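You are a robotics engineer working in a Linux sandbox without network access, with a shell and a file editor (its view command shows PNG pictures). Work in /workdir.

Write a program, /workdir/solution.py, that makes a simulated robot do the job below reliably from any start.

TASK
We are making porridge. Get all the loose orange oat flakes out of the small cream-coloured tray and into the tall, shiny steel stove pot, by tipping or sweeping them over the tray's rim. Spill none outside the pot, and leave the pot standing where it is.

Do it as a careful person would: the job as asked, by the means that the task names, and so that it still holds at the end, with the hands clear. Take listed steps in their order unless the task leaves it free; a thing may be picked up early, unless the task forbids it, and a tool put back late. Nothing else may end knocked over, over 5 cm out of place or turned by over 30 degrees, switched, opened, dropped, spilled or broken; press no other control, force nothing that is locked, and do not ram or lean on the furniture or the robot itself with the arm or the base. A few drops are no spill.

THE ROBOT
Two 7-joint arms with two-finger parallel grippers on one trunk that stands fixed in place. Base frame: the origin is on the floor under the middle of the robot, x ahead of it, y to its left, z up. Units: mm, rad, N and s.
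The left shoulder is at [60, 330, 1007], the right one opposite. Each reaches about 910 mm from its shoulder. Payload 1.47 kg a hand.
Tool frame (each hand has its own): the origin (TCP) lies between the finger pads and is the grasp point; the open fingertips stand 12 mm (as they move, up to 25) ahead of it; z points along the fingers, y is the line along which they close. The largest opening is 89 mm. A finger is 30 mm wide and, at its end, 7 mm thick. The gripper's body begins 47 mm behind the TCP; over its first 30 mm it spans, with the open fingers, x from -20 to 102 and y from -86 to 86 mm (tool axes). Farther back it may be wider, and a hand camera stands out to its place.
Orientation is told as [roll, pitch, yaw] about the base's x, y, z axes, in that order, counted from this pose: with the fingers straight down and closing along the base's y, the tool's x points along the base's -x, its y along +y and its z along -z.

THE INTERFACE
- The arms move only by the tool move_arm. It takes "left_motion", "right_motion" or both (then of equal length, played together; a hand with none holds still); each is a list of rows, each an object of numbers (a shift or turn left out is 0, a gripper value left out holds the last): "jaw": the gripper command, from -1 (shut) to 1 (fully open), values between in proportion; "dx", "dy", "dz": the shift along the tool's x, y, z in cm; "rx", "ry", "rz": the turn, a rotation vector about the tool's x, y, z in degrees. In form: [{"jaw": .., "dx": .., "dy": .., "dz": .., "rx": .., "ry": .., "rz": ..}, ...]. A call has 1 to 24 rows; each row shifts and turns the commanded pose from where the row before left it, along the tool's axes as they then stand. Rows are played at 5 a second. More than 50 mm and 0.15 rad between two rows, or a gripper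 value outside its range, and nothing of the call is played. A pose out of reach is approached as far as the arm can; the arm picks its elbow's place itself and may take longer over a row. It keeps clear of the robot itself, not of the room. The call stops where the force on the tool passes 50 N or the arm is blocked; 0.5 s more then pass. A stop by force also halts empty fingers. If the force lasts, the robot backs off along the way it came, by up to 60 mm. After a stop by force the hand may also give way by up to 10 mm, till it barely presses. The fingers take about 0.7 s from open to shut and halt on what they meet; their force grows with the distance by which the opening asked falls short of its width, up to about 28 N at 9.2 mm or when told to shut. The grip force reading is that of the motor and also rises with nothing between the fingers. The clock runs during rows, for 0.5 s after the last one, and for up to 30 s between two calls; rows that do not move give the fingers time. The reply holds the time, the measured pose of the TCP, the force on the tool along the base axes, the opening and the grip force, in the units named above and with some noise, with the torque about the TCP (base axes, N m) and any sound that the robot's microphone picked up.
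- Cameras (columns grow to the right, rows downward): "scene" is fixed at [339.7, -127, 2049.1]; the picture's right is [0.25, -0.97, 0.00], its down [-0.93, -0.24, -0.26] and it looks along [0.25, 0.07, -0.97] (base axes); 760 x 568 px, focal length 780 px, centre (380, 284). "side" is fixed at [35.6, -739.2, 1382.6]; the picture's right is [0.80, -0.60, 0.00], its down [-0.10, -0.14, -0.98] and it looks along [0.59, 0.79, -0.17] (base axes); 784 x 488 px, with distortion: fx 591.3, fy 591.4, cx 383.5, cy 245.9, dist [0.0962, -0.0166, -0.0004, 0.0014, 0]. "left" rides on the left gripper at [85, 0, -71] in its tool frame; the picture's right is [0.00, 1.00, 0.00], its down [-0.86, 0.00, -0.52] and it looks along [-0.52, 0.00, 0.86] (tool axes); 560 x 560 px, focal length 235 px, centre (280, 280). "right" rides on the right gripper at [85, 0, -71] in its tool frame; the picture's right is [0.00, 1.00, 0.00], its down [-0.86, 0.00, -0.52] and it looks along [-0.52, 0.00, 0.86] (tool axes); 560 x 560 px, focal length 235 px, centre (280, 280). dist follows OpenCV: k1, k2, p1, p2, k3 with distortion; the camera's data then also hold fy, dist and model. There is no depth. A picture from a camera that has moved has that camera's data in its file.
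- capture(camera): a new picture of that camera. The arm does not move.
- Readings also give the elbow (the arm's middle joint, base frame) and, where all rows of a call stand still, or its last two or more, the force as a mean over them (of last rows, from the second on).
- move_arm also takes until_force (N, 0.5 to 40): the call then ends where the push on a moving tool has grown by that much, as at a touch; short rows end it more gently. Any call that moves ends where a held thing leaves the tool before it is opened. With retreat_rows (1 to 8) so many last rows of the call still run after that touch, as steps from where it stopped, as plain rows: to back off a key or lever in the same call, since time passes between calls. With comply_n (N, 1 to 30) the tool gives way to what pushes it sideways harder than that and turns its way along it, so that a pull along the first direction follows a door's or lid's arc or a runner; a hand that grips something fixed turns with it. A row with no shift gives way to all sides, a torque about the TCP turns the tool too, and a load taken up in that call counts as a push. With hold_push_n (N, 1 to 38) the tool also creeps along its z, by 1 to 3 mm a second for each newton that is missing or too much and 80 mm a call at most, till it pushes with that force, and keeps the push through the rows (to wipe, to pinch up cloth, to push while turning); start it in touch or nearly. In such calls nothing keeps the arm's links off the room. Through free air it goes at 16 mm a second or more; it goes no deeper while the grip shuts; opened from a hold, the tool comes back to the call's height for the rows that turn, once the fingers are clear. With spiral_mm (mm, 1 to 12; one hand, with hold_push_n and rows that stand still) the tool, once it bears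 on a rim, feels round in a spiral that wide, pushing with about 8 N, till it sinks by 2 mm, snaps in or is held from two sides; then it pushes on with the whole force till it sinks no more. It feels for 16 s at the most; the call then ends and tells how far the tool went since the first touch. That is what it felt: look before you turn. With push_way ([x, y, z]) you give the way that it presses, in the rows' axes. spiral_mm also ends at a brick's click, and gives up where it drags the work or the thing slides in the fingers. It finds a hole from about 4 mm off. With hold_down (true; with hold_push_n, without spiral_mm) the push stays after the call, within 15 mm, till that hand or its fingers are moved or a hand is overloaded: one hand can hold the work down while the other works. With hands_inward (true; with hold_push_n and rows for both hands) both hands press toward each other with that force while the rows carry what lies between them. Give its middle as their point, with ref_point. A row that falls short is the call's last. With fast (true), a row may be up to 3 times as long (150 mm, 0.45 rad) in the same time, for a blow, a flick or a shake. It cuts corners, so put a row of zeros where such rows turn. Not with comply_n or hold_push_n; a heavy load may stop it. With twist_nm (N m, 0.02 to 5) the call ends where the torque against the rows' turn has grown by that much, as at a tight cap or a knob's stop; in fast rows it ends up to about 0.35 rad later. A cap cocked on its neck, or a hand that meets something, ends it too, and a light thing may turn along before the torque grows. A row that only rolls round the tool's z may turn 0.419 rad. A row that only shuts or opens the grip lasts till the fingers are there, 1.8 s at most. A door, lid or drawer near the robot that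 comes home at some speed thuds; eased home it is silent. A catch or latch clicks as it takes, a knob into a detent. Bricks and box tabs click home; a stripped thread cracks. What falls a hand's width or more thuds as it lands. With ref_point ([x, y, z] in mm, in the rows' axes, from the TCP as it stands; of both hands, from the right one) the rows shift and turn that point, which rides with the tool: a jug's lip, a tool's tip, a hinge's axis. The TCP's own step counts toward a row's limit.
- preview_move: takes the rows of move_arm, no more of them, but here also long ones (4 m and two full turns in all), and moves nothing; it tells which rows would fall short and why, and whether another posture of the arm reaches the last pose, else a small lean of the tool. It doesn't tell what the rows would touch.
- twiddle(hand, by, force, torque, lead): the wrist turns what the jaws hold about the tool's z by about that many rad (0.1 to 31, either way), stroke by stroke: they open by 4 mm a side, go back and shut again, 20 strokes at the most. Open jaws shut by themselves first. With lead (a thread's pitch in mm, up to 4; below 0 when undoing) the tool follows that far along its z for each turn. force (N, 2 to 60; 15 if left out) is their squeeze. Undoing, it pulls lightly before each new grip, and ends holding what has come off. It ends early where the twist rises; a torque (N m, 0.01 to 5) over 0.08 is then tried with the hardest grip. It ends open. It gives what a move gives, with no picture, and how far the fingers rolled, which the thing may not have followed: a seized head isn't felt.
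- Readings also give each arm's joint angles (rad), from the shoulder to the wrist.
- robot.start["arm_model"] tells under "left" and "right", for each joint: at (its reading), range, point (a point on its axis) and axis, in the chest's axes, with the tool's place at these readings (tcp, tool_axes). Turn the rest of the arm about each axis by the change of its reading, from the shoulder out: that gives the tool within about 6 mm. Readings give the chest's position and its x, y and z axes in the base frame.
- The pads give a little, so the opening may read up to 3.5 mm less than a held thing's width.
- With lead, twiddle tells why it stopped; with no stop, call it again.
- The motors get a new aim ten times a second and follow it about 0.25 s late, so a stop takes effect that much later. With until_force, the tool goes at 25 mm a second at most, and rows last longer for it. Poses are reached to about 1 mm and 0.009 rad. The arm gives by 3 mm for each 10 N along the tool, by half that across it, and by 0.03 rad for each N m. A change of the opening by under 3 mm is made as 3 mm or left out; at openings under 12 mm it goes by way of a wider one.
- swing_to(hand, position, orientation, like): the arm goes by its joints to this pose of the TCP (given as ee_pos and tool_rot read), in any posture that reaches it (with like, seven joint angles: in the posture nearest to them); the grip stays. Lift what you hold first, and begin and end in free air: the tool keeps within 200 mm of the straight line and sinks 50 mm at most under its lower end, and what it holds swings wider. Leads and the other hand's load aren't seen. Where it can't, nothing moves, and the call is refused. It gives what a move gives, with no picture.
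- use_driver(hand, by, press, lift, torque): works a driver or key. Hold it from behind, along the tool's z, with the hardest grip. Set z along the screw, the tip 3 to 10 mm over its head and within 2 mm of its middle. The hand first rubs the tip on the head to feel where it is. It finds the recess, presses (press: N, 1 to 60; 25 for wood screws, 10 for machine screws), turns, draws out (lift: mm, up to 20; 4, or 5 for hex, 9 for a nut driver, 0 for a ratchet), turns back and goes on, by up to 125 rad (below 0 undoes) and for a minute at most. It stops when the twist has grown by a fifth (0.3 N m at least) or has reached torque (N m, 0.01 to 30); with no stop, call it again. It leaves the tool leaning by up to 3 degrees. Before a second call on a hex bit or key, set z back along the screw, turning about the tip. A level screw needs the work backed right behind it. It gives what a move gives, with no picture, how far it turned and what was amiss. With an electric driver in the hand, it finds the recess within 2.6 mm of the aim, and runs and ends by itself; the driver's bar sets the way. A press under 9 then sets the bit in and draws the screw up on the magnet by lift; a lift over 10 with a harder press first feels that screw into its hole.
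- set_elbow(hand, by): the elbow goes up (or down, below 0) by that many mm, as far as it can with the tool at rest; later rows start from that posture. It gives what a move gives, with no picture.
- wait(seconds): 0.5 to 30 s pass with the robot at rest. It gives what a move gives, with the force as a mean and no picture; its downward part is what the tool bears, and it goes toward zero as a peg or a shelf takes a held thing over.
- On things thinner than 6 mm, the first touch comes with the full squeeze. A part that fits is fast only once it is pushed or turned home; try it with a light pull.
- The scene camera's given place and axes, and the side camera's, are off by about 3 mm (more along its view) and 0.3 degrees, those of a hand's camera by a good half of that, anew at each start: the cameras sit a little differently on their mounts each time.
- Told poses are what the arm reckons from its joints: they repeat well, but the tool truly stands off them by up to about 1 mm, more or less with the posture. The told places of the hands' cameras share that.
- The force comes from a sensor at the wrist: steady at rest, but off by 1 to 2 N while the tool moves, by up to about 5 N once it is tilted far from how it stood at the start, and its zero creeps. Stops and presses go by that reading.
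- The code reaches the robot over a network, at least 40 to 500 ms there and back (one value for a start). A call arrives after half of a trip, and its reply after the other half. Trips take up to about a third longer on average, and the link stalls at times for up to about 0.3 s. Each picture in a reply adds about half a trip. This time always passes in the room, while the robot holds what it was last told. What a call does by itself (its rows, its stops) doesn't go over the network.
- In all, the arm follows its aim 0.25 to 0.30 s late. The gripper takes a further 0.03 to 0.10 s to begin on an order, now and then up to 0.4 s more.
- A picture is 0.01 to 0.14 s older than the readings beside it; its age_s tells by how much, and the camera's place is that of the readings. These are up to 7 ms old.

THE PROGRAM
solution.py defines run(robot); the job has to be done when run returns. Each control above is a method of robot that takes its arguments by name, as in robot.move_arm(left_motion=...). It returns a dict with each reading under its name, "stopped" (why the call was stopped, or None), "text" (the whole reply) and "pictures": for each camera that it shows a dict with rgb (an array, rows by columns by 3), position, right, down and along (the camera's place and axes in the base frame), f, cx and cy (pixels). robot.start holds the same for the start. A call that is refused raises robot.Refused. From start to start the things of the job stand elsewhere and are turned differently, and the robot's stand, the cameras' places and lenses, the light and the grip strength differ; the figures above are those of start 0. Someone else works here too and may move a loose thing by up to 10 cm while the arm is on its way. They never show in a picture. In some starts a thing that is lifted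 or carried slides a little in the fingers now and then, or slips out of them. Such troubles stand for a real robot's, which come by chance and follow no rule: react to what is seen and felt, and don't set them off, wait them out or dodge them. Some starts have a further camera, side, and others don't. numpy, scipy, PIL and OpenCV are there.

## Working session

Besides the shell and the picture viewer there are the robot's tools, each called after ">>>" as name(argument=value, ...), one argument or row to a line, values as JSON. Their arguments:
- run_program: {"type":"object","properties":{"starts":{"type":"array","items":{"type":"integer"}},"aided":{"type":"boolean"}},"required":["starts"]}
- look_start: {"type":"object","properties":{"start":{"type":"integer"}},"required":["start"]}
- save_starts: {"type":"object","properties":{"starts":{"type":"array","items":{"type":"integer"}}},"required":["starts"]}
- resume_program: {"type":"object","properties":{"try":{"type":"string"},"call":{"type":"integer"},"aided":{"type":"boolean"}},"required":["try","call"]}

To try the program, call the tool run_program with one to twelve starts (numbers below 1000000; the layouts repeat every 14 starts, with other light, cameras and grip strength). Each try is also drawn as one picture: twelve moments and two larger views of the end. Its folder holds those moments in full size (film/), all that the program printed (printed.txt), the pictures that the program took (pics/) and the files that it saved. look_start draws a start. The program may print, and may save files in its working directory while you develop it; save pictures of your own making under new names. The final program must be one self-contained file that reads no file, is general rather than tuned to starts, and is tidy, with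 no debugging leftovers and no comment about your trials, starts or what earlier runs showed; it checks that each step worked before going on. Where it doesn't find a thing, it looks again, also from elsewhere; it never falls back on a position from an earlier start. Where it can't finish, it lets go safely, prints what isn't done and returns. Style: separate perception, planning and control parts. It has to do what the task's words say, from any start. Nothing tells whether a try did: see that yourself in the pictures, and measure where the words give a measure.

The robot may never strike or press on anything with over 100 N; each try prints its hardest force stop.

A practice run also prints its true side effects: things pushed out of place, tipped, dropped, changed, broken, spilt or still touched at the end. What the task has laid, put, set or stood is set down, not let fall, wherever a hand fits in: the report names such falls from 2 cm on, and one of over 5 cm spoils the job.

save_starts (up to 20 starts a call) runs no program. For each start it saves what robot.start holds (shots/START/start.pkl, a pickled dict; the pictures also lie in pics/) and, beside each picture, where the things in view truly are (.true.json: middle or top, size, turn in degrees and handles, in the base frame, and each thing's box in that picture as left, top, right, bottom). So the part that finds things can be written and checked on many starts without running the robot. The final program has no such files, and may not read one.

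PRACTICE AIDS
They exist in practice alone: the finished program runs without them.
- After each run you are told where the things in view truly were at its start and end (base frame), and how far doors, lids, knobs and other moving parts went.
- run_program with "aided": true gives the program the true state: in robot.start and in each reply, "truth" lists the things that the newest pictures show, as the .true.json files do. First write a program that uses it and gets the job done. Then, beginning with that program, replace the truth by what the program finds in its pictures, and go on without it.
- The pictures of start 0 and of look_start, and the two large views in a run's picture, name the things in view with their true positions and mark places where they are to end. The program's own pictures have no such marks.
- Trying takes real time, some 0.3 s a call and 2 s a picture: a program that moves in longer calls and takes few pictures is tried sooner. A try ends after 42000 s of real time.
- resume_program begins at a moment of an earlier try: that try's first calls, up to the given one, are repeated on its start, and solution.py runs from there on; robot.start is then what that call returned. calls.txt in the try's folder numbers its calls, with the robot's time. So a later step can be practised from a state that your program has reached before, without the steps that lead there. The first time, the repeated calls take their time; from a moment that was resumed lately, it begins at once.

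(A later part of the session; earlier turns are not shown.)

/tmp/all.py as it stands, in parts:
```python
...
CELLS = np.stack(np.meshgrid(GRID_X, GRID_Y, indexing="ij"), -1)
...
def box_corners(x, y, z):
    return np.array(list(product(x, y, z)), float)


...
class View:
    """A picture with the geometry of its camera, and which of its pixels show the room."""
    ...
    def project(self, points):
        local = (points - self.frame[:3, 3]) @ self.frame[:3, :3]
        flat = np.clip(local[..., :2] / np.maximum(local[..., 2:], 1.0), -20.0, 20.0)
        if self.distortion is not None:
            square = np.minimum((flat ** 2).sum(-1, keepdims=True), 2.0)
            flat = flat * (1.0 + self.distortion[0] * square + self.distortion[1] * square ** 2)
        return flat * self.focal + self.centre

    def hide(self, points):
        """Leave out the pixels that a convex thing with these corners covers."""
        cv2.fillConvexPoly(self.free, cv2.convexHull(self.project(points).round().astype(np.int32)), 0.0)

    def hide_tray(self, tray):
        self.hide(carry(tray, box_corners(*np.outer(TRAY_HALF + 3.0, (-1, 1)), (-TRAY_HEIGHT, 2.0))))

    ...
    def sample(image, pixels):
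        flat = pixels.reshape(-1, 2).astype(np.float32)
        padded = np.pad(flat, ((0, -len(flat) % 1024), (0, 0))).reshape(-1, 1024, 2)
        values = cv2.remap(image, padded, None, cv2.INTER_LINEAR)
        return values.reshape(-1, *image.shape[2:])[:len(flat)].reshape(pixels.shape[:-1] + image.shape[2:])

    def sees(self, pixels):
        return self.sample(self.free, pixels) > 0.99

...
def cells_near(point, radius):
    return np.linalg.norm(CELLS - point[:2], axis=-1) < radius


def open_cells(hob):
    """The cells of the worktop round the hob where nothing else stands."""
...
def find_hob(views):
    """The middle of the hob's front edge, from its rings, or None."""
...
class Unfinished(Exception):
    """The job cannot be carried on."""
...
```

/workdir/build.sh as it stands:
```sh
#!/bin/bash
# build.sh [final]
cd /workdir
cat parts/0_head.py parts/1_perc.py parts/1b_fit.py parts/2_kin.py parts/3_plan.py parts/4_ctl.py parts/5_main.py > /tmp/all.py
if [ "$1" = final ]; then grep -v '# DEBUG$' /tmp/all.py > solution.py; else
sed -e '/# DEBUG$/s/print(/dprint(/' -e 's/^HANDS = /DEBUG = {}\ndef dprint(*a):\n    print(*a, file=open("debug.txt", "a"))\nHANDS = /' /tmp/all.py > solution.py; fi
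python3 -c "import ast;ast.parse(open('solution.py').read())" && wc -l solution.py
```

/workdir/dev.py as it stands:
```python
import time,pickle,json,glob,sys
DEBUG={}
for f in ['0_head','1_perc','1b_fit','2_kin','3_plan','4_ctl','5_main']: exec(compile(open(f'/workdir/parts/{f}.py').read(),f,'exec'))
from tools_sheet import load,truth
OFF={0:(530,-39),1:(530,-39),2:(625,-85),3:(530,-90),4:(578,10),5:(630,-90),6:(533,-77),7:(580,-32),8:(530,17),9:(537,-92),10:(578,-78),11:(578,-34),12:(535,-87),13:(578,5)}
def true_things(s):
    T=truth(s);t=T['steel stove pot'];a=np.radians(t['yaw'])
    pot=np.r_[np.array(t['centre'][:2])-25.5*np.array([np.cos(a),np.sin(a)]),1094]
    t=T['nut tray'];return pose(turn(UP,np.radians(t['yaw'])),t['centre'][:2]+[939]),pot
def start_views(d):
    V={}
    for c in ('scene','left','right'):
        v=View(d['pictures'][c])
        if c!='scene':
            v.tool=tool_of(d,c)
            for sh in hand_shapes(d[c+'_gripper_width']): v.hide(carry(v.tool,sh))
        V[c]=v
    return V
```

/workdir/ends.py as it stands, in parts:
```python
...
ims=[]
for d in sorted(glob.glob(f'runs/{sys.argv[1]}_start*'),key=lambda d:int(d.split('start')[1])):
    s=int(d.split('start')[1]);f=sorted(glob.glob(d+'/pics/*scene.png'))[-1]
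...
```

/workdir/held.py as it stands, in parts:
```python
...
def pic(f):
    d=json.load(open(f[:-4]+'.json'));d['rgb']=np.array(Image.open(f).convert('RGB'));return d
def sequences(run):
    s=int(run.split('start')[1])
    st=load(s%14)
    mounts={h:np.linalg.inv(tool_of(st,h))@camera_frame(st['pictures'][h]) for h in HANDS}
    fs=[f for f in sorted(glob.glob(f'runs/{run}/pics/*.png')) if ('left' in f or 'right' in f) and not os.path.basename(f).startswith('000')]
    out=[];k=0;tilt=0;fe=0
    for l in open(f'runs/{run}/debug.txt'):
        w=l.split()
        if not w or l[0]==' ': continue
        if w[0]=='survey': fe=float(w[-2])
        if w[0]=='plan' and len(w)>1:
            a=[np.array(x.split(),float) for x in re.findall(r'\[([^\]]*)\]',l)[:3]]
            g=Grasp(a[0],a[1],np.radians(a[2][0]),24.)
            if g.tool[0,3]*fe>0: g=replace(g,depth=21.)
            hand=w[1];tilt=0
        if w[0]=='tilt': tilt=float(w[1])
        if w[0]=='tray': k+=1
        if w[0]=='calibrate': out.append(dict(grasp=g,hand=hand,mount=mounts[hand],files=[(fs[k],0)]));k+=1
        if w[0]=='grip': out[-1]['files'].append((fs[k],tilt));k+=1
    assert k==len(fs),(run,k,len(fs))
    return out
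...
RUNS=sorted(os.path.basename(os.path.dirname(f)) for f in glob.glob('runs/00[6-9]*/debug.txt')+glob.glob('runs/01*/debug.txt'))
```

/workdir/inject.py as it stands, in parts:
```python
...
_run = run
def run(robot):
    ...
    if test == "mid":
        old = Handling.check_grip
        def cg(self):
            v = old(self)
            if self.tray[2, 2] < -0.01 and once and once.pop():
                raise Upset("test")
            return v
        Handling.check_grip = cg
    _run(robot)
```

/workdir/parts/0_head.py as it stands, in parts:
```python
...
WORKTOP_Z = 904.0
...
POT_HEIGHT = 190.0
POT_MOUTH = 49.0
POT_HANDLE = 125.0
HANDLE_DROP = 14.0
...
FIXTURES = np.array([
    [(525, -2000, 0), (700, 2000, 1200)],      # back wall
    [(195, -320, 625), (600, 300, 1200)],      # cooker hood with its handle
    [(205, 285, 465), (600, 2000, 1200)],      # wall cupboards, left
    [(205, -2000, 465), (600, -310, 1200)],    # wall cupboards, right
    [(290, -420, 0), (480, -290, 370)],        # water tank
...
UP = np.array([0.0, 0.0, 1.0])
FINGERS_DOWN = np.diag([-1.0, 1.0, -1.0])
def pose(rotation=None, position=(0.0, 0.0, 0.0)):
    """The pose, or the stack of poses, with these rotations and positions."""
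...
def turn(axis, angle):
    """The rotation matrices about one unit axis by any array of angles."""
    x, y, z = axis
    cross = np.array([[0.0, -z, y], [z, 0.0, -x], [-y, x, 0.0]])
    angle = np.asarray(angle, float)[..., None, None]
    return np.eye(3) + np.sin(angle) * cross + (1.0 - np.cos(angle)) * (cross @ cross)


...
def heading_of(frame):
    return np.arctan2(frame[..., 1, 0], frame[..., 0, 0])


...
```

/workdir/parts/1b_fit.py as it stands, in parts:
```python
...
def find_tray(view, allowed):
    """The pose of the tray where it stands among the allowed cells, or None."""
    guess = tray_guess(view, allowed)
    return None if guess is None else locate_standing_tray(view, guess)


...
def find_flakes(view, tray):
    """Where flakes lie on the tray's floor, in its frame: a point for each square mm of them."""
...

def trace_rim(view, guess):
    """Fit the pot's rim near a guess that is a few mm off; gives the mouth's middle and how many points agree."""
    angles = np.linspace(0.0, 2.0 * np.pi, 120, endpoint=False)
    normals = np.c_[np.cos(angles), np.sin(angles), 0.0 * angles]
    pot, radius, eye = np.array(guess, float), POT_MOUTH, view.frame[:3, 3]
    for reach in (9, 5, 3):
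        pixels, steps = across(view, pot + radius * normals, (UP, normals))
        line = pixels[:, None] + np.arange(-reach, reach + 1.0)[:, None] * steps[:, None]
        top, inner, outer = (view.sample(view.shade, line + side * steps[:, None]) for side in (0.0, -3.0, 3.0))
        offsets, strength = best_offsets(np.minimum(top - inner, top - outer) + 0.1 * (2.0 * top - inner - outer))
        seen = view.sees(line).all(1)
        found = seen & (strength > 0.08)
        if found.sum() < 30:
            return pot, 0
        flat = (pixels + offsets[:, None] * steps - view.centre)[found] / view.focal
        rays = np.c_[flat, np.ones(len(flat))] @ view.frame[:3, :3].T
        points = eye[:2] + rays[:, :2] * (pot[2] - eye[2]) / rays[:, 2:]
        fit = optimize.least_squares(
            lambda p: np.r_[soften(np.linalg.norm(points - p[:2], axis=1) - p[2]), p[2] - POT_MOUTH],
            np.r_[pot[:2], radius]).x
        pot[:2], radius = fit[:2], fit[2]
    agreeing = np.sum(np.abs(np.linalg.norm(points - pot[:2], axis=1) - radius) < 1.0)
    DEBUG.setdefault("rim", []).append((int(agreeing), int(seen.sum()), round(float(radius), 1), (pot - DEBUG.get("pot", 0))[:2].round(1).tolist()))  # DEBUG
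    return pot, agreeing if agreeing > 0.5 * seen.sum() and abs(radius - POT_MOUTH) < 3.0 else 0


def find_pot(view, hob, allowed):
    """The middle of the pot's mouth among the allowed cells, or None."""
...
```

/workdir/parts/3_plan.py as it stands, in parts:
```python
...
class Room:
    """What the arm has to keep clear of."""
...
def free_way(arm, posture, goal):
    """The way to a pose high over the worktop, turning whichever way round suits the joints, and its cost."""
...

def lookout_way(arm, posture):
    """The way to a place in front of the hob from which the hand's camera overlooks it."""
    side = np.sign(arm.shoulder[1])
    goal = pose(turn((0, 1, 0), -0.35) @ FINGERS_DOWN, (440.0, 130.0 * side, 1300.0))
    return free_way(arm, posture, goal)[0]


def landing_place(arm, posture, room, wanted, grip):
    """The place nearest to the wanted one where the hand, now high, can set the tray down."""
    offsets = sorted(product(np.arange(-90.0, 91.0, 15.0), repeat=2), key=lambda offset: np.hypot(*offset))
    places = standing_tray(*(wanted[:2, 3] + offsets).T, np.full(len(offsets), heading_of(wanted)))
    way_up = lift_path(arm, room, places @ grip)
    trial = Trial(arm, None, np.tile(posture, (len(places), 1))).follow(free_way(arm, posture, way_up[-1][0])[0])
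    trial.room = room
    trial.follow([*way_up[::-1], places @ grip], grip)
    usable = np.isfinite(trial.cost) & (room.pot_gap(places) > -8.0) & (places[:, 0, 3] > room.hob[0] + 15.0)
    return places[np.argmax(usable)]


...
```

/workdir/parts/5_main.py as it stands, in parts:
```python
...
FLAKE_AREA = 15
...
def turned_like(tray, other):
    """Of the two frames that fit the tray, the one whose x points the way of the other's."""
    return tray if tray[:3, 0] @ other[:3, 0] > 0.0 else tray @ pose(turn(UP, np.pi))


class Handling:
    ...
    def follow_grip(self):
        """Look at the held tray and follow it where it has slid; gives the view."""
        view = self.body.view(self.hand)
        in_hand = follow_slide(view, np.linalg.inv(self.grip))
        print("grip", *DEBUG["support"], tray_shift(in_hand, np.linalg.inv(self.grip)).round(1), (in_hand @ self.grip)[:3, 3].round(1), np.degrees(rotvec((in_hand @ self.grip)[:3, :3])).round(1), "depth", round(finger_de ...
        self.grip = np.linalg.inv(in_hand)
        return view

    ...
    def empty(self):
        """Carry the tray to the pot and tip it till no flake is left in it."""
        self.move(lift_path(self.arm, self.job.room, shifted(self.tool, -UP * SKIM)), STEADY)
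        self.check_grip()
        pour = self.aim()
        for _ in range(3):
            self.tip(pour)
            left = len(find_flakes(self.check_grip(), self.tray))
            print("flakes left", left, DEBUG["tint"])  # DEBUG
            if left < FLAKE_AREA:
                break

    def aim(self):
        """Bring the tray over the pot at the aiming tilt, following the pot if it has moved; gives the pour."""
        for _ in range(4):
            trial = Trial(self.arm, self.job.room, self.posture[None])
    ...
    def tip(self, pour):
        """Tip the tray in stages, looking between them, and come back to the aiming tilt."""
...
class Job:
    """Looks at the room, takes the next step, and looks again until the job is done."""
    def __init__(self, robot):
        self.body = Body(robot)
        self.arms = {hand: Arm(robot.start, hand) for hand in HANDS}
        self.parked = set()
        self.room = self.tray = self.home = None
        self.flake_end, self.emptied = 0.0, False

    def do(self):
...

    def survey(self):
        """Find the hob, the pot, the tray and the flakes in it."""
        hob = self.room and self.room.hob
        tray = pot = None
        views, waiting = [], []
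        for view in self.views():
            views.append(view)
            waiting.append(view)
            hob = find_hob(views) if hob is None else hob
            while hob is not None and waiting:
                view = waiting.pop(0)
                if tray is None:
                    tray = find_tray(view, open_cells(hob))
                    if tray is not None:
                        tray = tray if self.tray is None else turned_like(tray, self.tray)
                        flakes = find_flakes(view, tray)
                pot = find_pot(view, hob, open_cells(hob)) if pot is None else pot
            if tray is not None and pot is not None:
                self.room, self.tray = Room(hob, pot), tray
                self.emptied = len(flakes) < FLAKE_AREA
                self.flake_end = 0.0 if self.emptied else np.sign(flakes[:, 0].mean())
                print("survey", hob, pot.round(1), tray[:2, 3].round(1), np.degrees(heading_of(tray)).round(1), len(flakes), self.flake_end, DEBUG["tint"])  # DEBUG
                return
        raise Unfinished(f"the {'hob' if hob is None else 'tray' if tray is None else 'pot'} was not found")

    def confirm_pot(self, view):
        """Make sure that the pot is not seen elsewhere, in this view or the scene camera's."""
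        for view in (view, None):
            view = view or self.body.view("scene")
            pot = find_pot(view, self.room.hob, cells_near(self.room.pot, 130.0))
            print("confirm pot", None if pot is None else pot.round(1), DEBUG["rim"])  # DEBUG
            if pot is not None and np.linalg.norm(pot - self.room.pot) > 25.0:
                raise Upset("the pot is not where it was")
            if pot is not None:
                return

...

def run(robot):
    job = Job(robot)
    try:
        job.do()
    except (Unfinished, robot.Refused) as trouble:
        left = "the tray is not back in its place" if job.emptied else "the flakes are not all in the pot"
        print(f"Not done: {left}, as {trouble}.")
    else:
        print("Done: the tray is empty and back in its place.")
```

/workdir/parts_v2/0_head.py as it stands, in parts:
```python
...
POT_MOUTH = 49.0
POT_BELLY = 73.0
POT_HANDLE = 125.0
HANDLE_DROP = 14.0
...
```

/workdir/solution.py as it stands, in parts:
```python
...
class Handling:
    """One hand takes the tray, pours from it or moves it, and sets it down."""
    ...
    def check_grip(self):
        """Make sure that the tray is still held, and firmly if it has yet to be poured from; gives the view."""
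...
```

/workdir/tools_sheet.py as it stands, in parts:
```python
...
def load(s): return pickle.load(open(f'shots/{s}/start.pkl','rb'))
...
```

```bash
cd /workdir && python3 - <<'EOF'
def edit(p):
    global s,path
    path=p;s=open(p).read()
def rep(a,b,n=1):
    global s
    assert s.count(a)==n,(a,s.count(a))
    s=s.replace(a,b);open(path,'w').write(s)
edit('parts/1b_fit.py')
rep('''def trace_rim(''','''def find_spill(view, hob, pot, tray):
    """The x and y of orange flakes that lie on the worktop. The view loses the pixels of all that stands there."""
    view.hide_tray(tray)
    circle = np.array([(np.cos(a), np.sin(a), 0.0) for a in np.linspace(0.0, 2.0 * np.pi, 24)])
    view.hide(np.vstack([pot + circle * (POT_MOUTH + 12.0), pot + circle * (POT_BELLY + 8.0) - UP * POT_HEIGHT]))
    for low, high in FIXTURES[1:]:
        view.hide(hob + box_corners(*np.c_[low - 15.0, high + 15.0].clip(-800.0, 800.0)))
    pixels = view.project(np.dstack([CELLS, np.full(CELLS.shape[:2], WORKTOP_Z)]))
    colour = np.log(view.sample(view.colour, pixels) + 1.0)
    red, blue = (colour[..., k] - ndimage.median_filter(colour[..., k], 15) for k in (0, 2))
    orange = (red > 0.3) & (red - blue > 0.4) & view.sees(pixels) & open_cells(hob)
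    DEBUG.update(spill=np.where((red > 0.3) & view.sees(pixels) & open_cells(hob), red - blue, 0))  # DEBUG
    return CELLS[ndimage.binary_opening(orange, np.ones((2, 2)))]


def trace_rim(''')
edit('parts/0_head.py')
rep("POT_HANDLE =","POT_BELLY = 73.0\nPOT_HANDLE =")
edit('parts/3_plan.py')
a=s.index('def lookout_way');b=s.index('def landing_place')
rep(s[a:b],'''def lookout_way(arm, posture):
    """The way to a place over the hob's front from which the hand's camera looks down on it."""
    side = np.sign(arm.shoulder[1])
    leaning = turn(UP, -0.3 * side) @ turn((0, 1, 0), -0.8) @ turn(UP, np.pi) @ FINGERS_DOWN
    return free_way(arm, posture, pose(leaning, (600.0, 130.0 * side - 40.0, 1210.0)))[0]


''')
edit('parts/5_main.py')
a=s.index('        for _ in range(3):\n            self.tip');b=s.index('    def aim')
rep(s[a:b],'''        for _ in range(3):
            try:
                self.tip(pour)
            finally:
                self.job.emptied = self.holding and len(find_flakes(self.follow_grip(), self.tray)) < FLAKE_AREA
                print("emptied", self.job.emptied, DEBUG["tint"])  # DEBUG
            if self.job.emptied or not self.holding:
                return

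''')
a=s.index('    def survey');b=s.index('    def confirm_pot')
rep(s[a:b],'''    def survey(self):
        """Find the hob, the pot, the tray and the flakes."""
        hob = self.room and self.room.hob
        tray = pot = None
        views, searched = [], 0
        for view in self.views():
            views.append(view)
            hob = find_hob(views) if hob is None else hob
            if hob is None:
                continue
            for fresh in views[searched:]:
                tray = self.seek_tray(fresh, hob) if tray is None else tray
                pot = find_pot(fresh, hob, open_cells(hob)) if pot is None else pot
            searched = len(views)
            if tray is not None and pot is not None:
                self.room = Room(hob, pot)
                self.spilt = self.emptied and len(find_spill(view, hob, pot, tray)) > 0
                print("survey", len(views), self.emptied, self.spilt, hob, pot.round(1), tray[:2, 3].round(1), np.degrees(heading_of(tray)).round(1), self.flake_end, DEBUG["tint"])  # DEBUG
                return
        raise Unfinished(f"the {'hob' if hob is None else 'tray' if tray is None else 'pot'} was not found")

    def seek_tray(self, view, hob):
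        """Note where the tray stands and at which end its flakes lie; gives its pose, or None."""
        tray = find_tray(view, open_cells(hob))
        if tray is None:
            return None
        self.tray = tray if self.tray is None else turned_like(tray, self.tray)
        flakes = find_flakes(view, self.tray)
        self.emptied = self.emptied and len(flakes) < FLAKE_AREA
        self.flake_end = np.sign(flakes[:, 0].mean()) if len(flakes) >= FLAKE_AREA else 0.0
        return self.tray

''')
rep("self.flake_end, self.emptied = 0.0, False","self.flake_end, self.emptied, self.spilt = 0.0, False, False")
a=s.index('def run(')
rep(s[a:],'''def run(robot):
    job = Job(robot)
    try:
        job.do()
    except (Unfinished, robot.Refused) as trouble:
        undone = "the tray and the pot are not seen in their places" if job.emptied else "the tray is not emptied"
        print(f"Not done: {undone}, as {trouble}.")
        return
    if job.spilt:
        print("Not done: the tray is empty and back in its place, but some flakes lie outside the pot.")
    else:
        print("Done: the flakes are in the pot and the tray is back in its place.")
''')
EOF
cat t15.py; cat > t18.py <<'EOF'
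from held import *
for run in RUNS:
    s=int(run.split('start')[1]);f=sorted(glob.glob(f'runs/{run}/pics/*scene.png'))[-1]
    if not os.path.exists(f[:-3]+'json'):
        p=json.load(open(f'runs/{run}/pics/000_scene.json'));p['rgb']=np.array(Image.open(f).convert('RGB'))
    else: p=pic(f)
    v=View(p);hob=np.r_[OFF[s%14],904.];t0=time.time()
    tray=find_tray(v,open_cells(hob));pot=find_pot(v,hob,open_cells(hob));t1=time.time()
    sp=find_spill(v,hob,pot,tray);m=DEBUG['spill'];m=ndimage.minimum_filter(m,2)
    print(run,len(sp),m.max().round(2),CELLS[np.unravel_index(m.argmax(),m.shape)]-hob[:2],round(time.time()-t1,1),int((v.sees(v.project(np.dstack([CELLS,np.full(CELLS.shape[:2],904.)])))&open_cells(hob)&cells_near(pot,200)).sum()*100/(open_cells(hob)&cells_near(pot,200)).sum()))
EOF
python3 t18.py
```

```text
from dev import *
np.set_printoptions(suppress=True,precision=2,linewidth=200)
for s in (0,9):
  d=load(s)
  for h in HANDS:
    a=Arm(d,h);q=np.array(d[h+'_joint angles'])
    for f in (parking_way,lookout_way,parking_way):
        p=f(a,q);t=Trial(a,None,q[None]).follow(p);q=t.q[0]
        print(h,f.__name__,p[-1][:3,3],np.degrees(tool_heading(p[-1]))-90,q,t.slack,t.missed)
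007_start15 0 0.1 [  96. -281.] 0.6 37
007_start16 0 0.0 [-245. -475.] 0.8 71
007_start17 0 0.11 [  16. -290.] 0.7 58
007_start18 0 0.12 [ 136. -284.] 0.7 57
007_start19 0 0.04 [ 134. -282.] 0.8 46
007_start21 0 0.06 [212. 170.] 0.6 62
007_start22 0 0.05 [ 144. -161.] 0.8 58
007_start23 0 0.0 [-157. -468.] 0.7 71
007_start24 0 0.1 [  46. -294.] 0.6 39
007_start26 0 0.15 [  59. -285.] 0.7 44
007_start27 0 0.17 [100. 299.] 0.7 69
007_start28 0 0.04 [ 238. -203.] 0.8 70
008_start29 73 0.7 [  54. -253.] 0.7 69
008_start31 0 0.02 [ 14. 302.] 0.8 62
008_start38 0 0.04 [ 16. 298.] 0.7 44
008_start40 0 0.05 [157. -15.] 0.8 79
008_start41 0 0.15 [202. 299.] 0.7 62
008_start42 0 0.02 [210. 177.] 0.6 64
```

```bash
cd /workdir && python3 t15.py; cat > spill.py <<'EOF'
# spill.py NNN : own check for stray flakes in the pictures taken after the pour; end views side by side in v.png
from held import *
ims=[]
for d in sorted(glob.glob(f'runs/{sys.argv[1]}_start*'),key=lambda d:int(d.split('start')[1])):
    s=int(d.split('start')[1]);hob=np.r_[OFF[s%14],904.]
    f=sorted(glob.glob(d+'/pics/*scene.png'))[-1]
    p=json.load(open(f[:-3]+'json' if os.path.exists(f[:-3]+'json') else d+'/pics/000_scene.json'));p['rgb']=np.array(Image.open(f).convert('RGB'))
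    v=View(p);tray=find_tray(v,open_cells(hob));pot=find_pot(v,hob,open_cells(hob))
    if tray is None or pot is None: print(s,'tray/pot not found');continue
    left=len(find_flakes(v,tray));out=[len(find_spill(v,hob,pot,tray))]
    hs=[g for g in sorted(glob.glob(d+'/pics/*.png')) if ('left' in g or 'right' in g) and '/000' not in g]
    k=int(np.argmin([json.load(open(g[:-3]+'json'))['along'][2]*-1 for g in hs]))
    after=[g for g in hs[k+1:] if json.load(open(g[:-3]+'json'))['along'][2]<-0.3]
    for g in after: out.append(len(find_spill(View(pic(g)),hob,pot,tray)))
    print(s,'in tray',left,'stray cells per view',out)
    a=cv2.resize(cv2.imread(f),(535,400),interpolation=cv2.INTER_AREA);b=cv2.resize(cv2.imread(after[0]),(400,400),interpolation=cv2.INTER_AREA)
    im=np.ascontiguousarray((255*(np.hstack([a,b])/255)**.75).astype(np.uint8));cv2.putText(im,str(s),(5,22),0,.8,(0,255,0),2);ims.append(im)
while len(ims)%2: ims.append(0*ims[0])
for n,j in enumerate(range(0,len(ims),6)):
    cv2.imwrite(f'v{n or ""}.png',np.vstack([np.hstack(ims[i:i+2]) for i in range(j,min(j+6,len(ims)),2)]))
EOF
python3 spill.py 007; python3 spill.py 008
```

```text
left parking_way [ 340.13  460.08 1307.1 ] 49.8929543408413 [ 0.28 -0.27 -0.48  1.22 -0.15  2.15 -2.54] [0.4] [0.]
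left lookout_way [ 600.   90. 1210.] -197.18873385655513 [ 0.06 -0.15  0.36  1.86 -0.07  0.62  0.17] [0.79] [0.]
left parking_way [ 340.13  460.08 1307.1 ] -40.10704565915873 [-0.76 -0.23  0.23  1.23  0.06  2.14  1.94] [0.68] [0.]
right parking_way [ 339.87 -459.92 1307.1 ] -49.89295434084108 [ 0.51 -0.31 -0.61  1.22 -0.21  2.17 -2.47] [0.54] [0.]
right lookout_way [ 600. -170. 1210.] -162.81126614475755 [ 0.24 -0.23  0.04  1.96  0.04  0.61 -0.04] [0.78] [0.]
right parking_way [ 339.87 -459.92 1307.1 ] 40.1070456591589 [-0.72 -0.23  0.2   1.23  0.05  2.14  1.95] [0.68] [0.]
left parking_way [ 339.93  459.98 1307.1 ] 19.89295434084127 [ 1.22 -0.56 -0.79  1.18 -0.53  2.31 -2.66] [0.36] [0.]
left lookout_way [ 600.   90. 1210.] -197.1887338526127 [ 0.75 -0.14 -0.28  1.86 -0.25  0.64  0.29] [0.72] [0.]
left parking_way [ 339.93  459.98 1307.1 ] -40.107045659158715 [ 0.07 -0.25 -0.35  1.23 -0.1   2.14  2.12] [0.68] [0.01]
right parking_way [ 339.67 -460.02 1307.1 ] -49.89295434084273 [ 0.56 -0.32 -0.64  1.22 -0.23  2.17 -2.46] [0.58] [0.]
right lookout_way [ 600. -170. 1210.] -162.81126614640414 [ 0.28 -0.23  0.01  1.96  0.02  0.61 -0.03] [0.78] [0.]
right parking_way [ 339.67 -460.02 1307.1 ] 40.10704565915722 [-0.67 -0.23  0.16  1.23  0.04  2.14  1.96] [0.68] [0.]
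15 in tray 0 stray cells per view [0, 0, 0]
16 in tray 0 stray cells per view [0, 0, 0]
17 in tray 0 stray cells per view [0, 0, 0]
18 in tray 0 stray cells per view [0, 0, 0, 0, 0, 0, 0, 0, 0, 0]
19 in tray 0 stray cells per view [0, 0, 0]
21 in tray 0 stray cells per view [0, 0, 0]
22 in tray 0 stray cells per view [0, 0, 0, 0, 0, 0, 0, 0]
23 in tray 0 stray cells per view [0, 0, 0]
24 in tray 0 stray cells per view [0, 0, 0]
26 in tray 0 stray cells per view [0, 0, 0]
27 in tray 0 stray cells per view [0, 0, 0]
28 in tray 0 stray cells per view [0, 0, 0]
29 in tray 0 stray cells per view [73, 99, 0, 0]
31 in tray 0 stray cells per view [0, 0, 0, 0]
38 in tray 0 stray cells per view [0, 0, 0, 0]
40 in tray 0 stray cells per view [0, 0, 0, 0]
41 in tray 0 stray cells per view [0, 0, 0, 0]
42 in tray 0 stray cells per view [0, 0, 0, 0, 0, 0, 0, 0]
```

```bash
cd /workdir && python3 - <<'EOF'
s=open('inject.py').read()
s=s.replace('''    _run(robot)''','''    if test == "peek":
        old = Handling.sight_pot
        once = [0, 1, 1]
        def sp(self):
            if once and once.pop():
                self.check_grip()
                return False
            return old(self)
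        Handling.sight_pot = sp
    _run(robot)''')
open('inject.py','w').write(s)
EOF
./build.sh && cat inject.py >> solution.py && echo 'TESTS = {0: "blind", 5: "blind", 3: "pot(0,85)", 2: "peek", 7: "pot(50,-75)"}' >> solution.py
```

```text
1418 solution.py
```

>>> run_program(
  starts=[56,47,45,44,48,51,49],
  aided=true,
)

```text
start 56: the program ran to its end; ended at 166 s after 65 calls; force stops 0; side effects: none; picture: runs/009_start56/film.png
truly, at the start (base frame, mm): nut tray middle [669.0, 135.0, 921.0], turned 80.0 degrees; steel stove pot middle [678.0, -226.0, 999.0], turned 0.0 degrees
truly, at the end (base frame, mm): nut tray middle [671.0, 135.0, 921.0], turned 80.0 degrees; steel stove pot middle [678.0, -226.0, 999.0], turned 0.0 degrees; capsule coffee machine capsule lid middle [735.0, -540.0, 1184.0], turned to -0.0 degrees (shut 0.0, open 75.0)
truly, parts that move: capsule coffee machine capsule lid turns from 0 (shut) to 75 (open) degrees: -0 at the start, -0 to -0 on the way, -0 at the end; hob front left dial turns from -165 (shut) to 0 (open) degrees: 0 at the start, 0 to 0 on the way, 0 at the end; hob back left dial turns from -165 (shut) to 0 (open) degrees: 0 at the start, 0 to 0 on the way, 0 at the end; hob back right dial turns from -165 (shut) to 0 (open) degrees: 0 at the start, 0 to 0 on the way, 0 at the end; cooker hood pull-out screen slides from 0 (shut) to 160 (open) mm: 0 at the start, 0 to 0 on the way, 0 at the end; capsule coffee machine espresso key slides from 0 (shut) to 2 (open) mm: -0 at the start, -0 to -0 on the way, -0 at the end
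Done: the flakes are in the pot and the tray is back in its place.

start 47: the program ran to its end; ended at 177 s after 65 calls; force stops 0; side effects: none; picture: runs/009_start47/film.png
truly, at the start (base frame, mm): nut tray middle [752.0, -3.0, 921.0], turned 52.0 degrees; steel stove pot middle [780.0, -282.0, 999.0], turned 3.0 degrees
truly, at the end (base frame, mm): nut tray middle [753.0, -3.0, 921.0], turned 52.0 degrees; steel stove pot middle [780.0, -282.0, 999.0], turned 3.0 degrees
truly, parts that move: hob front left dial turns from -165 (shut) to 0 (open) degrees: 0 at the start, 0 to 0 on the way, 0 at the end; hob back left dial turns from -165 (shut) to 0 (open) degrees: 0 at the start, 0 to 0 on the way, 0 at the end; hob back right dial turns from -165 (shut) to 0 (open) degrees: 0 at the start, 0 to 0 on the way, 0 at the end; hob front right dial turns from -165 (shut) to 0 (open) degrees: 0 at the start, 0 to 0 on the way, 0 at the end; capsule coffee machine capsule lid turns from 0 (shut) to 75 (open) degrees: -0 at the start, -0 to -0 on the way, -0 at the end; cooker hood pull-out screen slides from 0 (shut) to 160 (open) mm: 0 at the start, 0 to 0 on the way, 0 at the end; capsule coffee machine espresso key slides from 0 (shut) to 2 (open) mm: -0 at the start, -0 to -0 on the way, -0 at the end; capsule coffee machine lungo key slides from 0 (shut) to 2 (open) mm: -0 at the start, -0 to -0 on the way, -0 at the end
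Done: the flakes are in the pot and the tray is back in its place.

start 45: the program ran to its end; ended at 119 s after 51 calls; force stops 0; side effects: none; picture: runs/009_start45/film.png
truly, at the start (base frame, mm): nut tray middle [645.0, 152.0, 921.0], turned 8.0 degrees; steel stove pot middle [745.0, -155.0, 999.0], turned -85.0 degrees
truly, at the end (base frame, mm): nut tray middle [645.0, 150.0, 921.0], turned 9.0 degrees; steel stove pot middle [745.0, -155.0, 999.0], turned -85.0 degrees; capsule coffee machine capsule lid middle [735.0, -590.0, 1184.0], turned to -0.0 degrees (shut 0.0, open 75.0)
truly, parts that move: hob front left dial turns from -165 (shut) to 0 (open) degrees: 0 at the start, 0 to 0 on the way, 0 at the end; hob back left dial turns from -165 (shut) to 0 (open) degrees: 0 at the start, 0 to 0 on the way, 0 at the end; hob back right dial turns from -165 (shut) to 0 (open) degrees: 0 at the start, 0 to 0 on the way, 0 at the end; hob front right dial turns from -165 (shut) to 0 (open) degrees: 0 at the start, 0 to 0 on the way, 0 at the end; cooker hood pull-out screen slides from 0 (shut) to 160 (open) mm: 0 at the start, 0 to 0 on the way, 0 at the end; capsule coffee machine capsule lid turns from 0 (shut) to 75 (open) degrees: -0 at the start, -0 to -0 on the way, -0 at the end; capsule coffee machine espresso key slides from 0 (shut) to 2 (open) mm: -0 at the start, -0 to -0 on the way, -0 at the end; capsule coffee machine lungo key slides from 0 (shut) to 2 (open) mm: -0 at the start, -0 to -0 on the way, -0 at the end
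Done: the flakes are in the pot and the tray is back in its place.

start 44: the program ran to its end; ended at 121 s after 52 calls; force stops 0; side effects: none; picture: runs/009_start44/film.png
truly, at the start (base frame, mm): nut tray middle [700.0, 103.0, 921.0], turned -15.0 degrees; steel stove pot middle [752.0, -232.0, 999.0], turned -152.0 degrees
truly, at the end (base frame, mm): nut tray middle [703.0, 105.0, 921.0], turned -15.0 degrees; steel stove pot middle [752.0, -232.0, 999.0], turned -152.0 degrees
truly, parts that move: hob front left dial turns from -165 (shut) to 0 (open) degrees: 0 at the start, 0 to 0 on the way, 0 at the end; hob back left dial turns from -165 (shut) to 0 (open) degrees: 0 at the start, 0 to 0 on the way, 0 at the end; hob back right dial turns from -165 (shut) to 0 (open) degrees: 0 at the start, 0 to 0 on the way, 0 at the end; hob front right dial turns from -165 (shut) to 0 (open) degrees: 0 at the start, 0 to 0 on the way, 0 at the end; capsule coffee machine capsule lid turns from 0 (shut) to 75 (open) degrees: -0 at the start, -0 to -0 on the way, -0 at the end; capsule coffee machine espresso key slides from 0 (shut) to 2 (open) mm: -0 at the start, -0 to -0 on the way, -0 at the end; capsule coffee machine lungo key slides from 0 (shut) to 2 (open) mm: -0 at the start, -0 to -0 on the way, -0 at the end; capsule coffee machine hot water key slides from 0 (shut) to 2 (open) mm: -0 at the start, -0 to -0 on the way, -0 at the end
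Done: the flakes are in the pot and the tray is back in its place.

start 48: the program ran to its end; ended at 204 s after 92 calls; force stops 0; side effects: none; picture: runs/009_start48/film.png
truly, at the start (base frame, mm): nut tray middle [678.0, 111.0, 921.0], turned -111.0 degrees; steel stove pot middle [642.0, -202.0, 999.0], turned -81.0 degrees
truly, at the end (base frame, mm): nut tray middle [677.0, 109.0, 921.0], turned -111.0 degrees; steel stove pot middle [642.0, -202.0, 999.0], turned -81.0 degrees; capsule coffee machine capsule lid middle [735.0, -590.0, 1184.0], turned to -0.0 degrees (shut 0.0, open 75.0)
truly, parts that move: hob front left dial turns from -165 (shut) to 0 (open) degrees: 0 at the start, 0 to 0 on the way, 0 at the end; hob back left dial turns from -165 (shut) to 0 (open) degrees: 0 at the start, 0 to 0 on the way, 0 at the end; hob back right dial turns from -165 (shut) to 0 (open) degrees: 0 at the start, 0 to 0 on the way, 0 at the end; hob front right dial turns from -165 (shut) to 0 (open) degrees: 0 at the start, 0 to 0 on the way, 0 at the end; capsule coffee machine capsule lid turns from 0 (shut) to 75 (open) degrees: -0 at the start, -0 to -0 on the way, -0 at the end; cooker hood pull-out screen slides from 0 (shut) to 160 (open) mm: 0 at the start, 0 to 0 on the way, 0 at the end; capsule coffee machine espresso key slides from 0 (shut) to 2 (open) mm: -0 at the start, -0 to -0 on the way, -0 at the end; capsule coffee machine lungo key slides from 0 (shut) to 2 (open) mm: -0 at the start, -0 to -0 on the way, -0 at the end
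Done: the flakes are in the pot and the tray is back in its place.

start 51: the program ran to its end; ended at 166 s after 69 calls; force stops 0; side effects: none; picture: runs/009_start51/film.png
truly, at the start (base frame, mm): nut tray middle [637.0, 100.0, 921.0], turned -67.0 degrees; steel stove pot middle [665.0, -258.0, 999.0], turned 15.0 degrees
truly, at the end (base frame, mm): nut tray middle [636.0, 100.0, 921.0], turned -67.0 degrees; steel stove pot middle [665.0, -258.0, 999.0], turned 15.0 degrees; capsule coffee machine capsule lid middle [735.0, -590.0, 1184.0], turned to -0.0 degrees (shut 0.0, open 75.0)
truly, parts that move: hob front left dial turns from -165 (shut) to 0 (open) degrees: 0 at the start, 0 to 0 on the way, 0 at the end; hob back left dial turns from -165 (shut) to 0 (open) degrees: 0 at the start, 0 to 0 on the way, 0 at the end; hob back right dial turns from -165 (shut) to 0 (open) degrees: 0 at the start, 0 to 0 on the way, 0 at the end; hob front right dial turns from -165 (shut) to 0 (open) degrees: 0 at the start, 0 to 0 on the way, 0 at the end; cooker hood pull-out screen slides from 0 (shut) to 160 (open) mm: 0 at the start, 0 to 0 on the way, 0 at the end; capsule coffee machine capsule lid turns from 0 (shut) to 75 (open) degrees: -0 at the start, -0 to -0 on the way, -0 at the end
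Done: the flakes are in the pot and the tray is back in its place.

start 49: the program ran to its end; ended at 160 s after 71 calls; force stops 0; side effects: none; picture: runs/009_start49/film.png
truly, at the start (base frame, mm): nut tray middle [699.0, 110.0, 921.0], turned 87.0 degrees; steel stove pot middle [690.0, -85.0, 999.0], turned 5.0 degrees
truly, at the end (base frame, mm): nut tray middle [698.0, 109.0, 921.0], turned 86.0 degrees; steel stove pot middle [690.0, -85.0, 999.0], turned 5.0 degrees
truly, parts that move: hob front left dial turns from -165 (shut) to 0 (open) degrees: 0 at the start, 0 to 0 on the way, 0 at the end; hob back left dial turns from -165 (shut) to 0 (open) degrees: 0 at the start, 0 to 0 on the way, 0 at the end; hob back right dial turns from -165 (shut) to 0 (open) degrees: 0 at the start, 0 to 0 on the way, 0 at the end; hob front right dial turns from -165 (shut) to 0 (open) degrees: 0 at the start, 0 to 0 on the way, 0 at the end; cooker hood pull-out screen slides from 0 (shut) to 160 (open) mm: 0 at the start, 0 to 0 on the way, 0 at the end; capsule coffee machine capsule lid turns from 0 (shut) to 75 (open) degrees: -0 at the start, -0 to -0 on the way, -0 at the end
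Looking again: the pot cannot be reached with this grasp.
Done: the flakes are in the pot and the tray is back in its place.
```

```bash
cd /workdir && python3 spill.py 009; for s in 56 47 45 44 48 51 49; do echo == $s; grep -v -e '^    ' -e '^tilt' -e '^confirm' -e '^tray' -e '^calib' runs/009_start$s/debug.txt | awk '!/^grip/ || !/ 0.0 \[/' | cut -c1-170; grep -e 'stopped' -e ound -e hort runs/009_start$s/debug.txt | cut -c1-220; done
```

```text
44 in tray 0 stray cells per view [0, 0, 0, 0]
45 in tray 0 stray cells per view [0, 0, 0, 0]
47 in tray 0 stray cells per view [0, 0, 0, 0, 0, 0, 0]
48 in tray 0 stray cells per view [0, 0, 0, 0, 0, 0, 0, 0, 0, 0, 0]
49 in tray 0 stray cells per view [0, 0, 0, 4]
51 in tray 0 stray cells per view [0, 0, 0, 0, 0, 0, 0, 0, 0, 0, 0]
56 in tray 0 stray cells per view [0, 0, 0, 0, 0, 0, 0]
== 56
layout 0 blind
survey 5 False False [530. -36. 904.] [ 653.8 -224.2 1094. ] [669.7 132.3] 79.4 -1.0 0.76
plan right [0. 1. 0.] [ 1. -0. -0.] [ 40. -51.] 2.0 Pour(corner=array([ 1., -1.]), heading=np.float64(-1.6755160819145565), swing=np.float64(0.0))
pour 1.92 Pour(corner=array([ 1., -1.]), heading=np.float64(-1.6755160819145565), swing=np.float64(0.0))
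pot [ 654.4 -225.  1094. ] [(39, 46, 49.5, [654.4, -225.0]), (24, 106, 47.4, [727.7, -264.1])]
pot [ 654.7 -224.9 1094. ] [(50, 59, 49.2, [654.7, -224.9])]
pot [ 655.5 -225.2 1094. ] [(34, 49, 49.1, [655.5, -225.2])]
pot [ 654.8 -224.5 1094. ] [(34, 49, 49.9, [654.8, -224.5])]
emptied True 0.18
survey 5 True False [530. -36. 904.] [ 653.5 -224.6 1094. ] [670.2 132.7] 79.8 0.0 0.22
plan
    132.9 r 9 [617.6, 114.4, 946.4] [0.543, 0.564, 0.033, 1.527, 0.796, 0.691, -1.358] [-1.4, -0.7, 1.4] 2.7 25.2 stopped in row 8 (right hand): the force on the tool changed by as much as was asked; the commanded pose n
== 47
layout 5 blind
survey 5 False False [632. -86. 904.] [ 755.7 -285.7 1094. ] [753.5  -4.4] 51.9 -1.0 0.82
plan right [0. 1. 0.] [ 1. -0. -0.] [ 48. -78.] 1.91 Pour(corner=array([ 1., -1.]), heading=np.float64(-1.6755160819145565), swing=np.float64(0.0))
pour 1.77 Pour(corner=array([ 1., -1.]), heading=np.float64(-1.6755160819145565), swing=np.float64(0.0))
pot [ 756.  -282.5 1094. ] [(63, 65, 49.0, [756.0, -282.5])]
pot [ 756.3 -282.3 1094. ] [(67, 71, 48.9, [756.3, -282.3])]
pot [ 756.7 -282.5 1094. ] [(53, 63, 49.1, [756.7, -282.5])]
grip (16, 2, 10) (17, 2, 11) 0.28 2.3 [-1.5  0.   0.7] [-0.   0.9  0. ] depth 17.0
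pot [ 757. -282. 1094.] [(58, 70, 49.3, [757.0, -282.0]), (21, 74, 47.3, [854.2, -327.1])]
grip (20, 4, 16) (25, 13, 17) 0.34 3.0 [ 2.   0.  -0.8] [-0.  -1.4 -0. ] depth 18.9
emptied True 0.16
survey 5 True False [632. -86. 904.] [ 755.4 -285.5 1094. ] [754.1  -7.6] 52.8 0.0 0.21
plan
    141.8 r 9 [696.0, 5.1, 948.1] [0.588, 0.515, -0.161, 1.667, 1.213, 0.428, -1.447] [0.1, 0.1, 0.7] 2.8 25.2 stopped in row 8 (right hand): the force on the tool changed by as much as was asked; the commanded pose now 
== 45
layout 3 pot(0,85)
survey 1 False False [530. -84. 904.] [ 740.9 -131.3 1094. ] [642.7 152.9] 8.2 -1.0 0.88
plan right [0. 1. 0.] [ 1. -0. -0.] [  55. -172.] 1.78 Pour(corner=array([ 1., -1.]), heading=np.float64(-1.4660765716752369), swing=np.float64(0.0))
pour 3.33 Pour(corner=array([ 1., -1.]), heading=np.float64(-1.4660765716752369), swing=np.float64(0.0))
pot [ 741.4 -132.4 1094. ] [(86, 94, 49.1, [741.4, -132.4]), (21, 120, 48.6, [828.8, -89.4])]
pour 1.2 Pour(corner=array([ 1., -1.]), heading=np.float64(-1.4660765716752369), swing=np.float64(0.0))
pot [ 742.5 -133.3 1094. ] [(54, 57, 48.5, [742.5, -133.3])]
pot [ 742.6 -133.  1094. ] [(60, 63, 48.9, [742.6, -133.0])]
pot [ 742.8 -133.6 1094. ] [(59, 75, 49.0, [742.8, -133.6])]
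grip (53, 17, 40) (53, 17, 37) 0.34 5.3 [0.6 0.  4. ] [-0.   2.6  0. ] depth 18.9
pot [ 742.6 -132.  1094. ] [(47, 66, 49.4, [742.6, -132.0])]
grip (62, 12, 42) (62, 12, 43) 0.4 6.0 [-2.   0.   1.8] [-0.   4.8  0. ] depth 16.9
grip (66, 13, 59) (66, 13, 59) 0.57 8.4 [2.8 0.  6.3] [-0.  -1.9  0. ] depth 14.7
emptied True 0.17
survey 1 True False [530. -84. 904.] [ 740.9 -131.4 1094. ] [643. 151.] 8.7 0.0 0.28
plan
    106.7 r 9 [598.8, 192.3, 953.0] [0.845, 0.637, 0.019, 1.456, -1.08, 0.604, 1.494] [-1.0, 0.4, 0.6] 2.8 25.4 stopped in row 8 (right hand): the force on the tool changed by as much as was asked; the commanded pose now
== 44
layout 2 peek
survey 1 False False [626. -84. 904.] [ 766.8 -220.8 1094. ] [694.5 104. ] 165.1 1.0 0.85
plan right [0. 1. 0.] [-1.  0.  0.] [  55. -195.] 1.98 Pour(corner=array([-1., -1.]), heading=np.float64(1.8849555921538759), swing=np.float64(0.0))
pour 1.65 Pour(corner=array([-1., -1.]), heading=np.float64(1.8849555921538759), swing=np.float64(0.0))
grip (40, 19, 20) (21, 4, 17) 0.36 2.2 [-1.5 -0.   0.8] [0.  0.6 0. ] depth 18.0
grip (9, 0, 8) (10, 0, 9) 0.36 3.2 [ 1.3 -0.   2.1] [ 0.  -1.2  0. ] depth 17.6
pot [ 772.8 -221.6 1094. ] [(91, 105, 49.3, [772.8, -221.6])]
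grip (20, 4, 19) (20, 4, 19) 0.43 4.4 [-1.7 -0.  -2.7] [ 0.   1.8 -0. ] depth 18.2
pot [ 772.9 -222.  1094. ] [(62, 65, 49.4, [772.9, -222.0])]
pot [ 772.6 -222.  1094. ] [(66, 74, 49.6, [772.6, -222.0])]
pot [ 773.  -222.4 1094. ] [(64, 69, 49.9, [773.0, -222.4]), (23, 96, 47.9, [851.5, -165.1])]
grip (18, 6, 13) (19, 6, 16) 0.29 3.0 [ 1.9 -0.  -0.6] [ 0.  -1.4 -0. ] depth 19.8
grip (23, 2, 19) (39, 15, 23) 0.45 3.1 [-1.8 -0.   1.2] [ 0.   1.2 -0. ] depth 17.9
emptied True 0.13
grip (19, 4, 16) (19, 4, 16) 0.35 3.0 [ 1.9  0.  -0.7] [-0.  -1.4  0. ] depth 19.5
survey 1 True False [626. -84. 904.] [ 766.7 -220.4 1094. ] [697.3 106.1] 164.7 0.0 0.25
plan
    110.6 r 10 [660.6, 66.2, 946.1] [0.764, 0.616, -0.01, 1.511, -1.218, 0.833, 1.822] [0.9, 0.2, -1.2] 3.1 25.3 stopped in row 9 (right hand): the force on the tool changed by as much as was asked; the commanded pose no
== 48
layout 6 None
survey 1 False False [530. -86. 904.] [ 636.7 -179.6 1094. ] [677.2 108.5] 68.8 1.0 0.88
plan right [0. 1. 0.] [ 1. -0. -0.] [  25. -111.] 3.12 [620. 134.]
grip (9, 0, 8) (9, 0, 8) 0.33 1.3 [0.3 0.  0.6] [-0.  -0.5 -0. ] depth 24.0
survey 1 False False [530. -86. 904.] [ 636.7 -179.6 1094. ] [620.4 132.7] 39.7 1.0 0.9
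plan right [ 0. -1.  0.] [ 1.  0. -0.] [ 48. 180.] 0.34 Pour(corner=array([1., 1.]), heading=np.float64(1.4660765716752369), swing=np.float64(0.0))
pour 0.02 Pour(corner=array([1., 1.]), heading=np.float64(1.4660765716752369), swing=np.float64(0.0))
pot [ 636.4 -179.  1094. ] [(57, 61, 49.1, [636.4, -179.0]), (40, 45, 47.9, [636.3, -195.4])]
pot [ 636.8 -178.7 1094. ] [(63, 73, 49.1, [636.8, -178.7])]
grip (13, 3, 5) (18, 3, 13) 0.3 2.8 [-1.8 -0.   0.7] [ 0.   1.3 -0. ] depth 21.6
pot [ 636.7 -179.1 1094. ] [(56, 66, 49.5, [636.7, -179.1])]
grip (15, 4, 14) (15, 4, 14) 0.33 2.1 [ 1.2  0.  -0.7] [-0. -1. -0.] depth 22.9
pot [ 636.7 -179.2 1094. ] [(62, 71, 49.5, [636.7, -179.2])]
emptied True 0.1
survey 1 True False [530. -86. 904.] [ 636.6 -179.5 1094. ] [621.  133.8] 39.9 0.0 0.27
plan left [1. 0. 0.] [-0. -1. -0.] [25. 80.] 0.29 [678.10320576 109.36191127]
grip (15, 2, 15) (15, 2, 15) 0.43 1.5 [-0.4 -0.   0.2] [ 0.   1.7 -0. ] depth 22.7
survey 1 True False [530. -86. 904.] [ 636.7 -179.5 1094. ] [676.5 106.7] 68.9 0.0 0.22
plan
    45.8 r 9 [567.2, 153.5, 944.2] [1.035, 0.539, -0.328, 1.567, 0.215, 0.623, -0.049] [0.4, 0.1, 0.0] 2.7 24.8 stopped in row 8 (right hand): the force on the tool changed by as much as was asked; the commanded pose now
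    154.8 r 9 [629.9, 79.3, 943.8] [1.002, 0.499, -0.335, 1.787, 1.248, 0.106, -1.122] [0.6, 0.2, -0.2] 2.7 25.0 stopped in row 8 (right hand): the force on the tool changed by as much as was asked; the commanded pose no
    192.1 l 9 [694.2, 176.2, 947.3] [0.559, 0.394, -0.377, 1.756, 0.335, 0.634, -0.365] [-0.2, 0.2, -0.1] 2.7 25.1 stopped in row 7 (left hand): the force on the tool changed by as much as was asked; the commanded pose n
== 51
layout 9 None
survey 1 False False [528. -84. 904.] [ 639.1 -264.8 1094. ] [635.   99.8] 113.4 1.0 0.92
plan right [0. 1. 0.] [ 1. -0. -0.] [ 40. -66.] 2.04 Pour(corner=array([ 1., -1.]), heading=np.float64(-1.4660765716752369), swing=np.float64(0.0))
grip (56, 4, 20) (69, 7, 53) 0.55 11.6 [-1.9 -0.   4.3] [ 0.  -4.1  0. ] depth 20.3
pour 0.83 Pour(corner=array([ 1., -1.]), heading=np.float64(-1.4660765716752369), swing=np.float64(0.0))
grip (26, 8, 14) (70, 23, 60) 0.44 16.0 [-0.9  0.   6.3] [-0.  -6.1  0. ] depth 14.8
pot [ 638.5 -265.5 1094. ] [(65, 70, 49.2, [638.5, -265.5])]
pot None []
pot [ 639.1 -265.1 1094. ] [(52, 75, 49.2, [639.1, -265.1])]
pot [ 639.3 -264.9 1094. ] [(45, 70, 49.3, [639.3, -264.9])]
grip (54, 11, 47) (53, 11, 46) 0.52 3.9 [0.2 0.1 0.6] [-0.   2.2  0. ] depth 14.9
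emptied True 0.15
grip (12, 0, 6) (65, 8, 59) 0.64 21.4 [ 0.3 -0.   5.3] [ 0.  -9.9  0. ] depth 10.5
survey 1 True False [528. -84. 904.] [ 639.1 -264.7 1094. ] [604.4 130.2] 112.9 0.0 0.22
plan right [0. 1. 0.] [ 1. -0. -0.] [ 25. -17.] 0.03 [637.40976333  97.12473489]
grip (45, 3, 8) (71, 7, 62) 0.64 11.3 [-4.8 -0.  10.1] [-0.   0.1  0. ] depth 13.4
grip (56, 10, 50) (56, 10, 48) 0.56 8.7 [ 0.7 -0.   2.5] [ 0.  -3.8  0. ] depth 11.7
survey 1 True False [528. -84. 904.] [ 639.1 -264.7 1094. ] [633.9 100.1] 113.4 0.0 0.22
plan
    117.7 r 9 [579.3, 70.9, 954.1] [0.44, 0.693, -0.133, 1.358, 1.131, 1.412, -2.035] [-1.0, 1.0, 0.5] 2.7 24.9 stopped in row 8 (right hand): the force on the tool changed by as much as was asked; the commanded pose now
    156.3 r 9 [604.9, 49.9, 955.6] [0.407, 0.679, 0.065, 1.192, 0.478, 1.278, -1.663] [-0.5, 0.6, -0.2] 2.7 25.6 stopped in row 8 (right hand): the force on the tool changed by as much as was asked; the commanded pose no
== 49
layout 7 pot(50,-75)
survey 1 False False [578. -38. 904.] [ 664.3  -90.  1094. ] [696.1 107.3] 86.9 -1.0 0.94
plan left [0. 1. 0.] [-1.  0.  0.] [40. 87.] 1.44 Pour(corner=array([-1., -1.]), heading=np.float64(1.6755160819145565), swing=np.float64(0.0))
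pour inf None
survey 1 False False [578. -38. 904.] [ 664.3  -90.  1094. ] [696.4 106.3] 86.8 -1.0 0.94
plan left [0. 1. 0.] [-1.  0.  0.] [40. 37.] 1.41 Pour(corner=array([-1., -1.]), heading=np.float64(1.6755160819145565), swing=np.float64(0.0))
pour 1.39 Pour(corner=array([-1., -1.]), heading=np.float64(1.6755160819145565), swing=np.float64(0.0))
pot [ 667.8  -87.9 1094. ] [(96, 120, 49.8, [667.8, -87.9]), (21, 104, 47.6, [646.8, -67.6])]
pot [ 666.5  -87.5 1094. ] [(60, 61, 49.7, [666.5, -87.5]), (22, 120, 49.0, [797.5, -106.1])]
grip (21, 1, 12) (19, 1, 10) 0.31 1.5 [-0.4 -0.   1.2] [ 0.   0.2 -0. ] depth 23.4
pot [ 666.2  -87.4 1094. ] [(44, 45, 49.6, [666.2, -87.4])]
pot [ 665.8  -87.4 1094. ] [(34, 45, 50.0, [665.8, -87.4])]
grip (16, 2, 11) (11, 0, 11) 0.42 1.6 [ 1.  -0.  -0.4] [ 0.  -0.9  0. ] depth 24.3
emptied True 0.1
survey 1 True False [578. -38. 904.] [ 664.5  -89.7 1094. ] [694.9 106.1] 86.5 0.0 0.24
plan
    34.0 l 9 [652.3, 142.8, 944.7] [0.154, 0.515, -0.094, 1.529, 0.799, 1.218, -1.892] [0.3, 0.0, -0.3] 2.8 25.3 stopped in row 8 (left hand): the force on the tool changed by as much as was asked; the commanded pose now
    145.2 l 9 [651.2, 143.0, 944.4] [-0.267, 0.552, 0.449, 1.555, 0.545, 1.101, -1.77] [0.3, 0.3, 0.7] 2.8 25.3 stopped in row 8 (left hand): the force on the tool changed by as much as was asked; the commanded pose now 
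```

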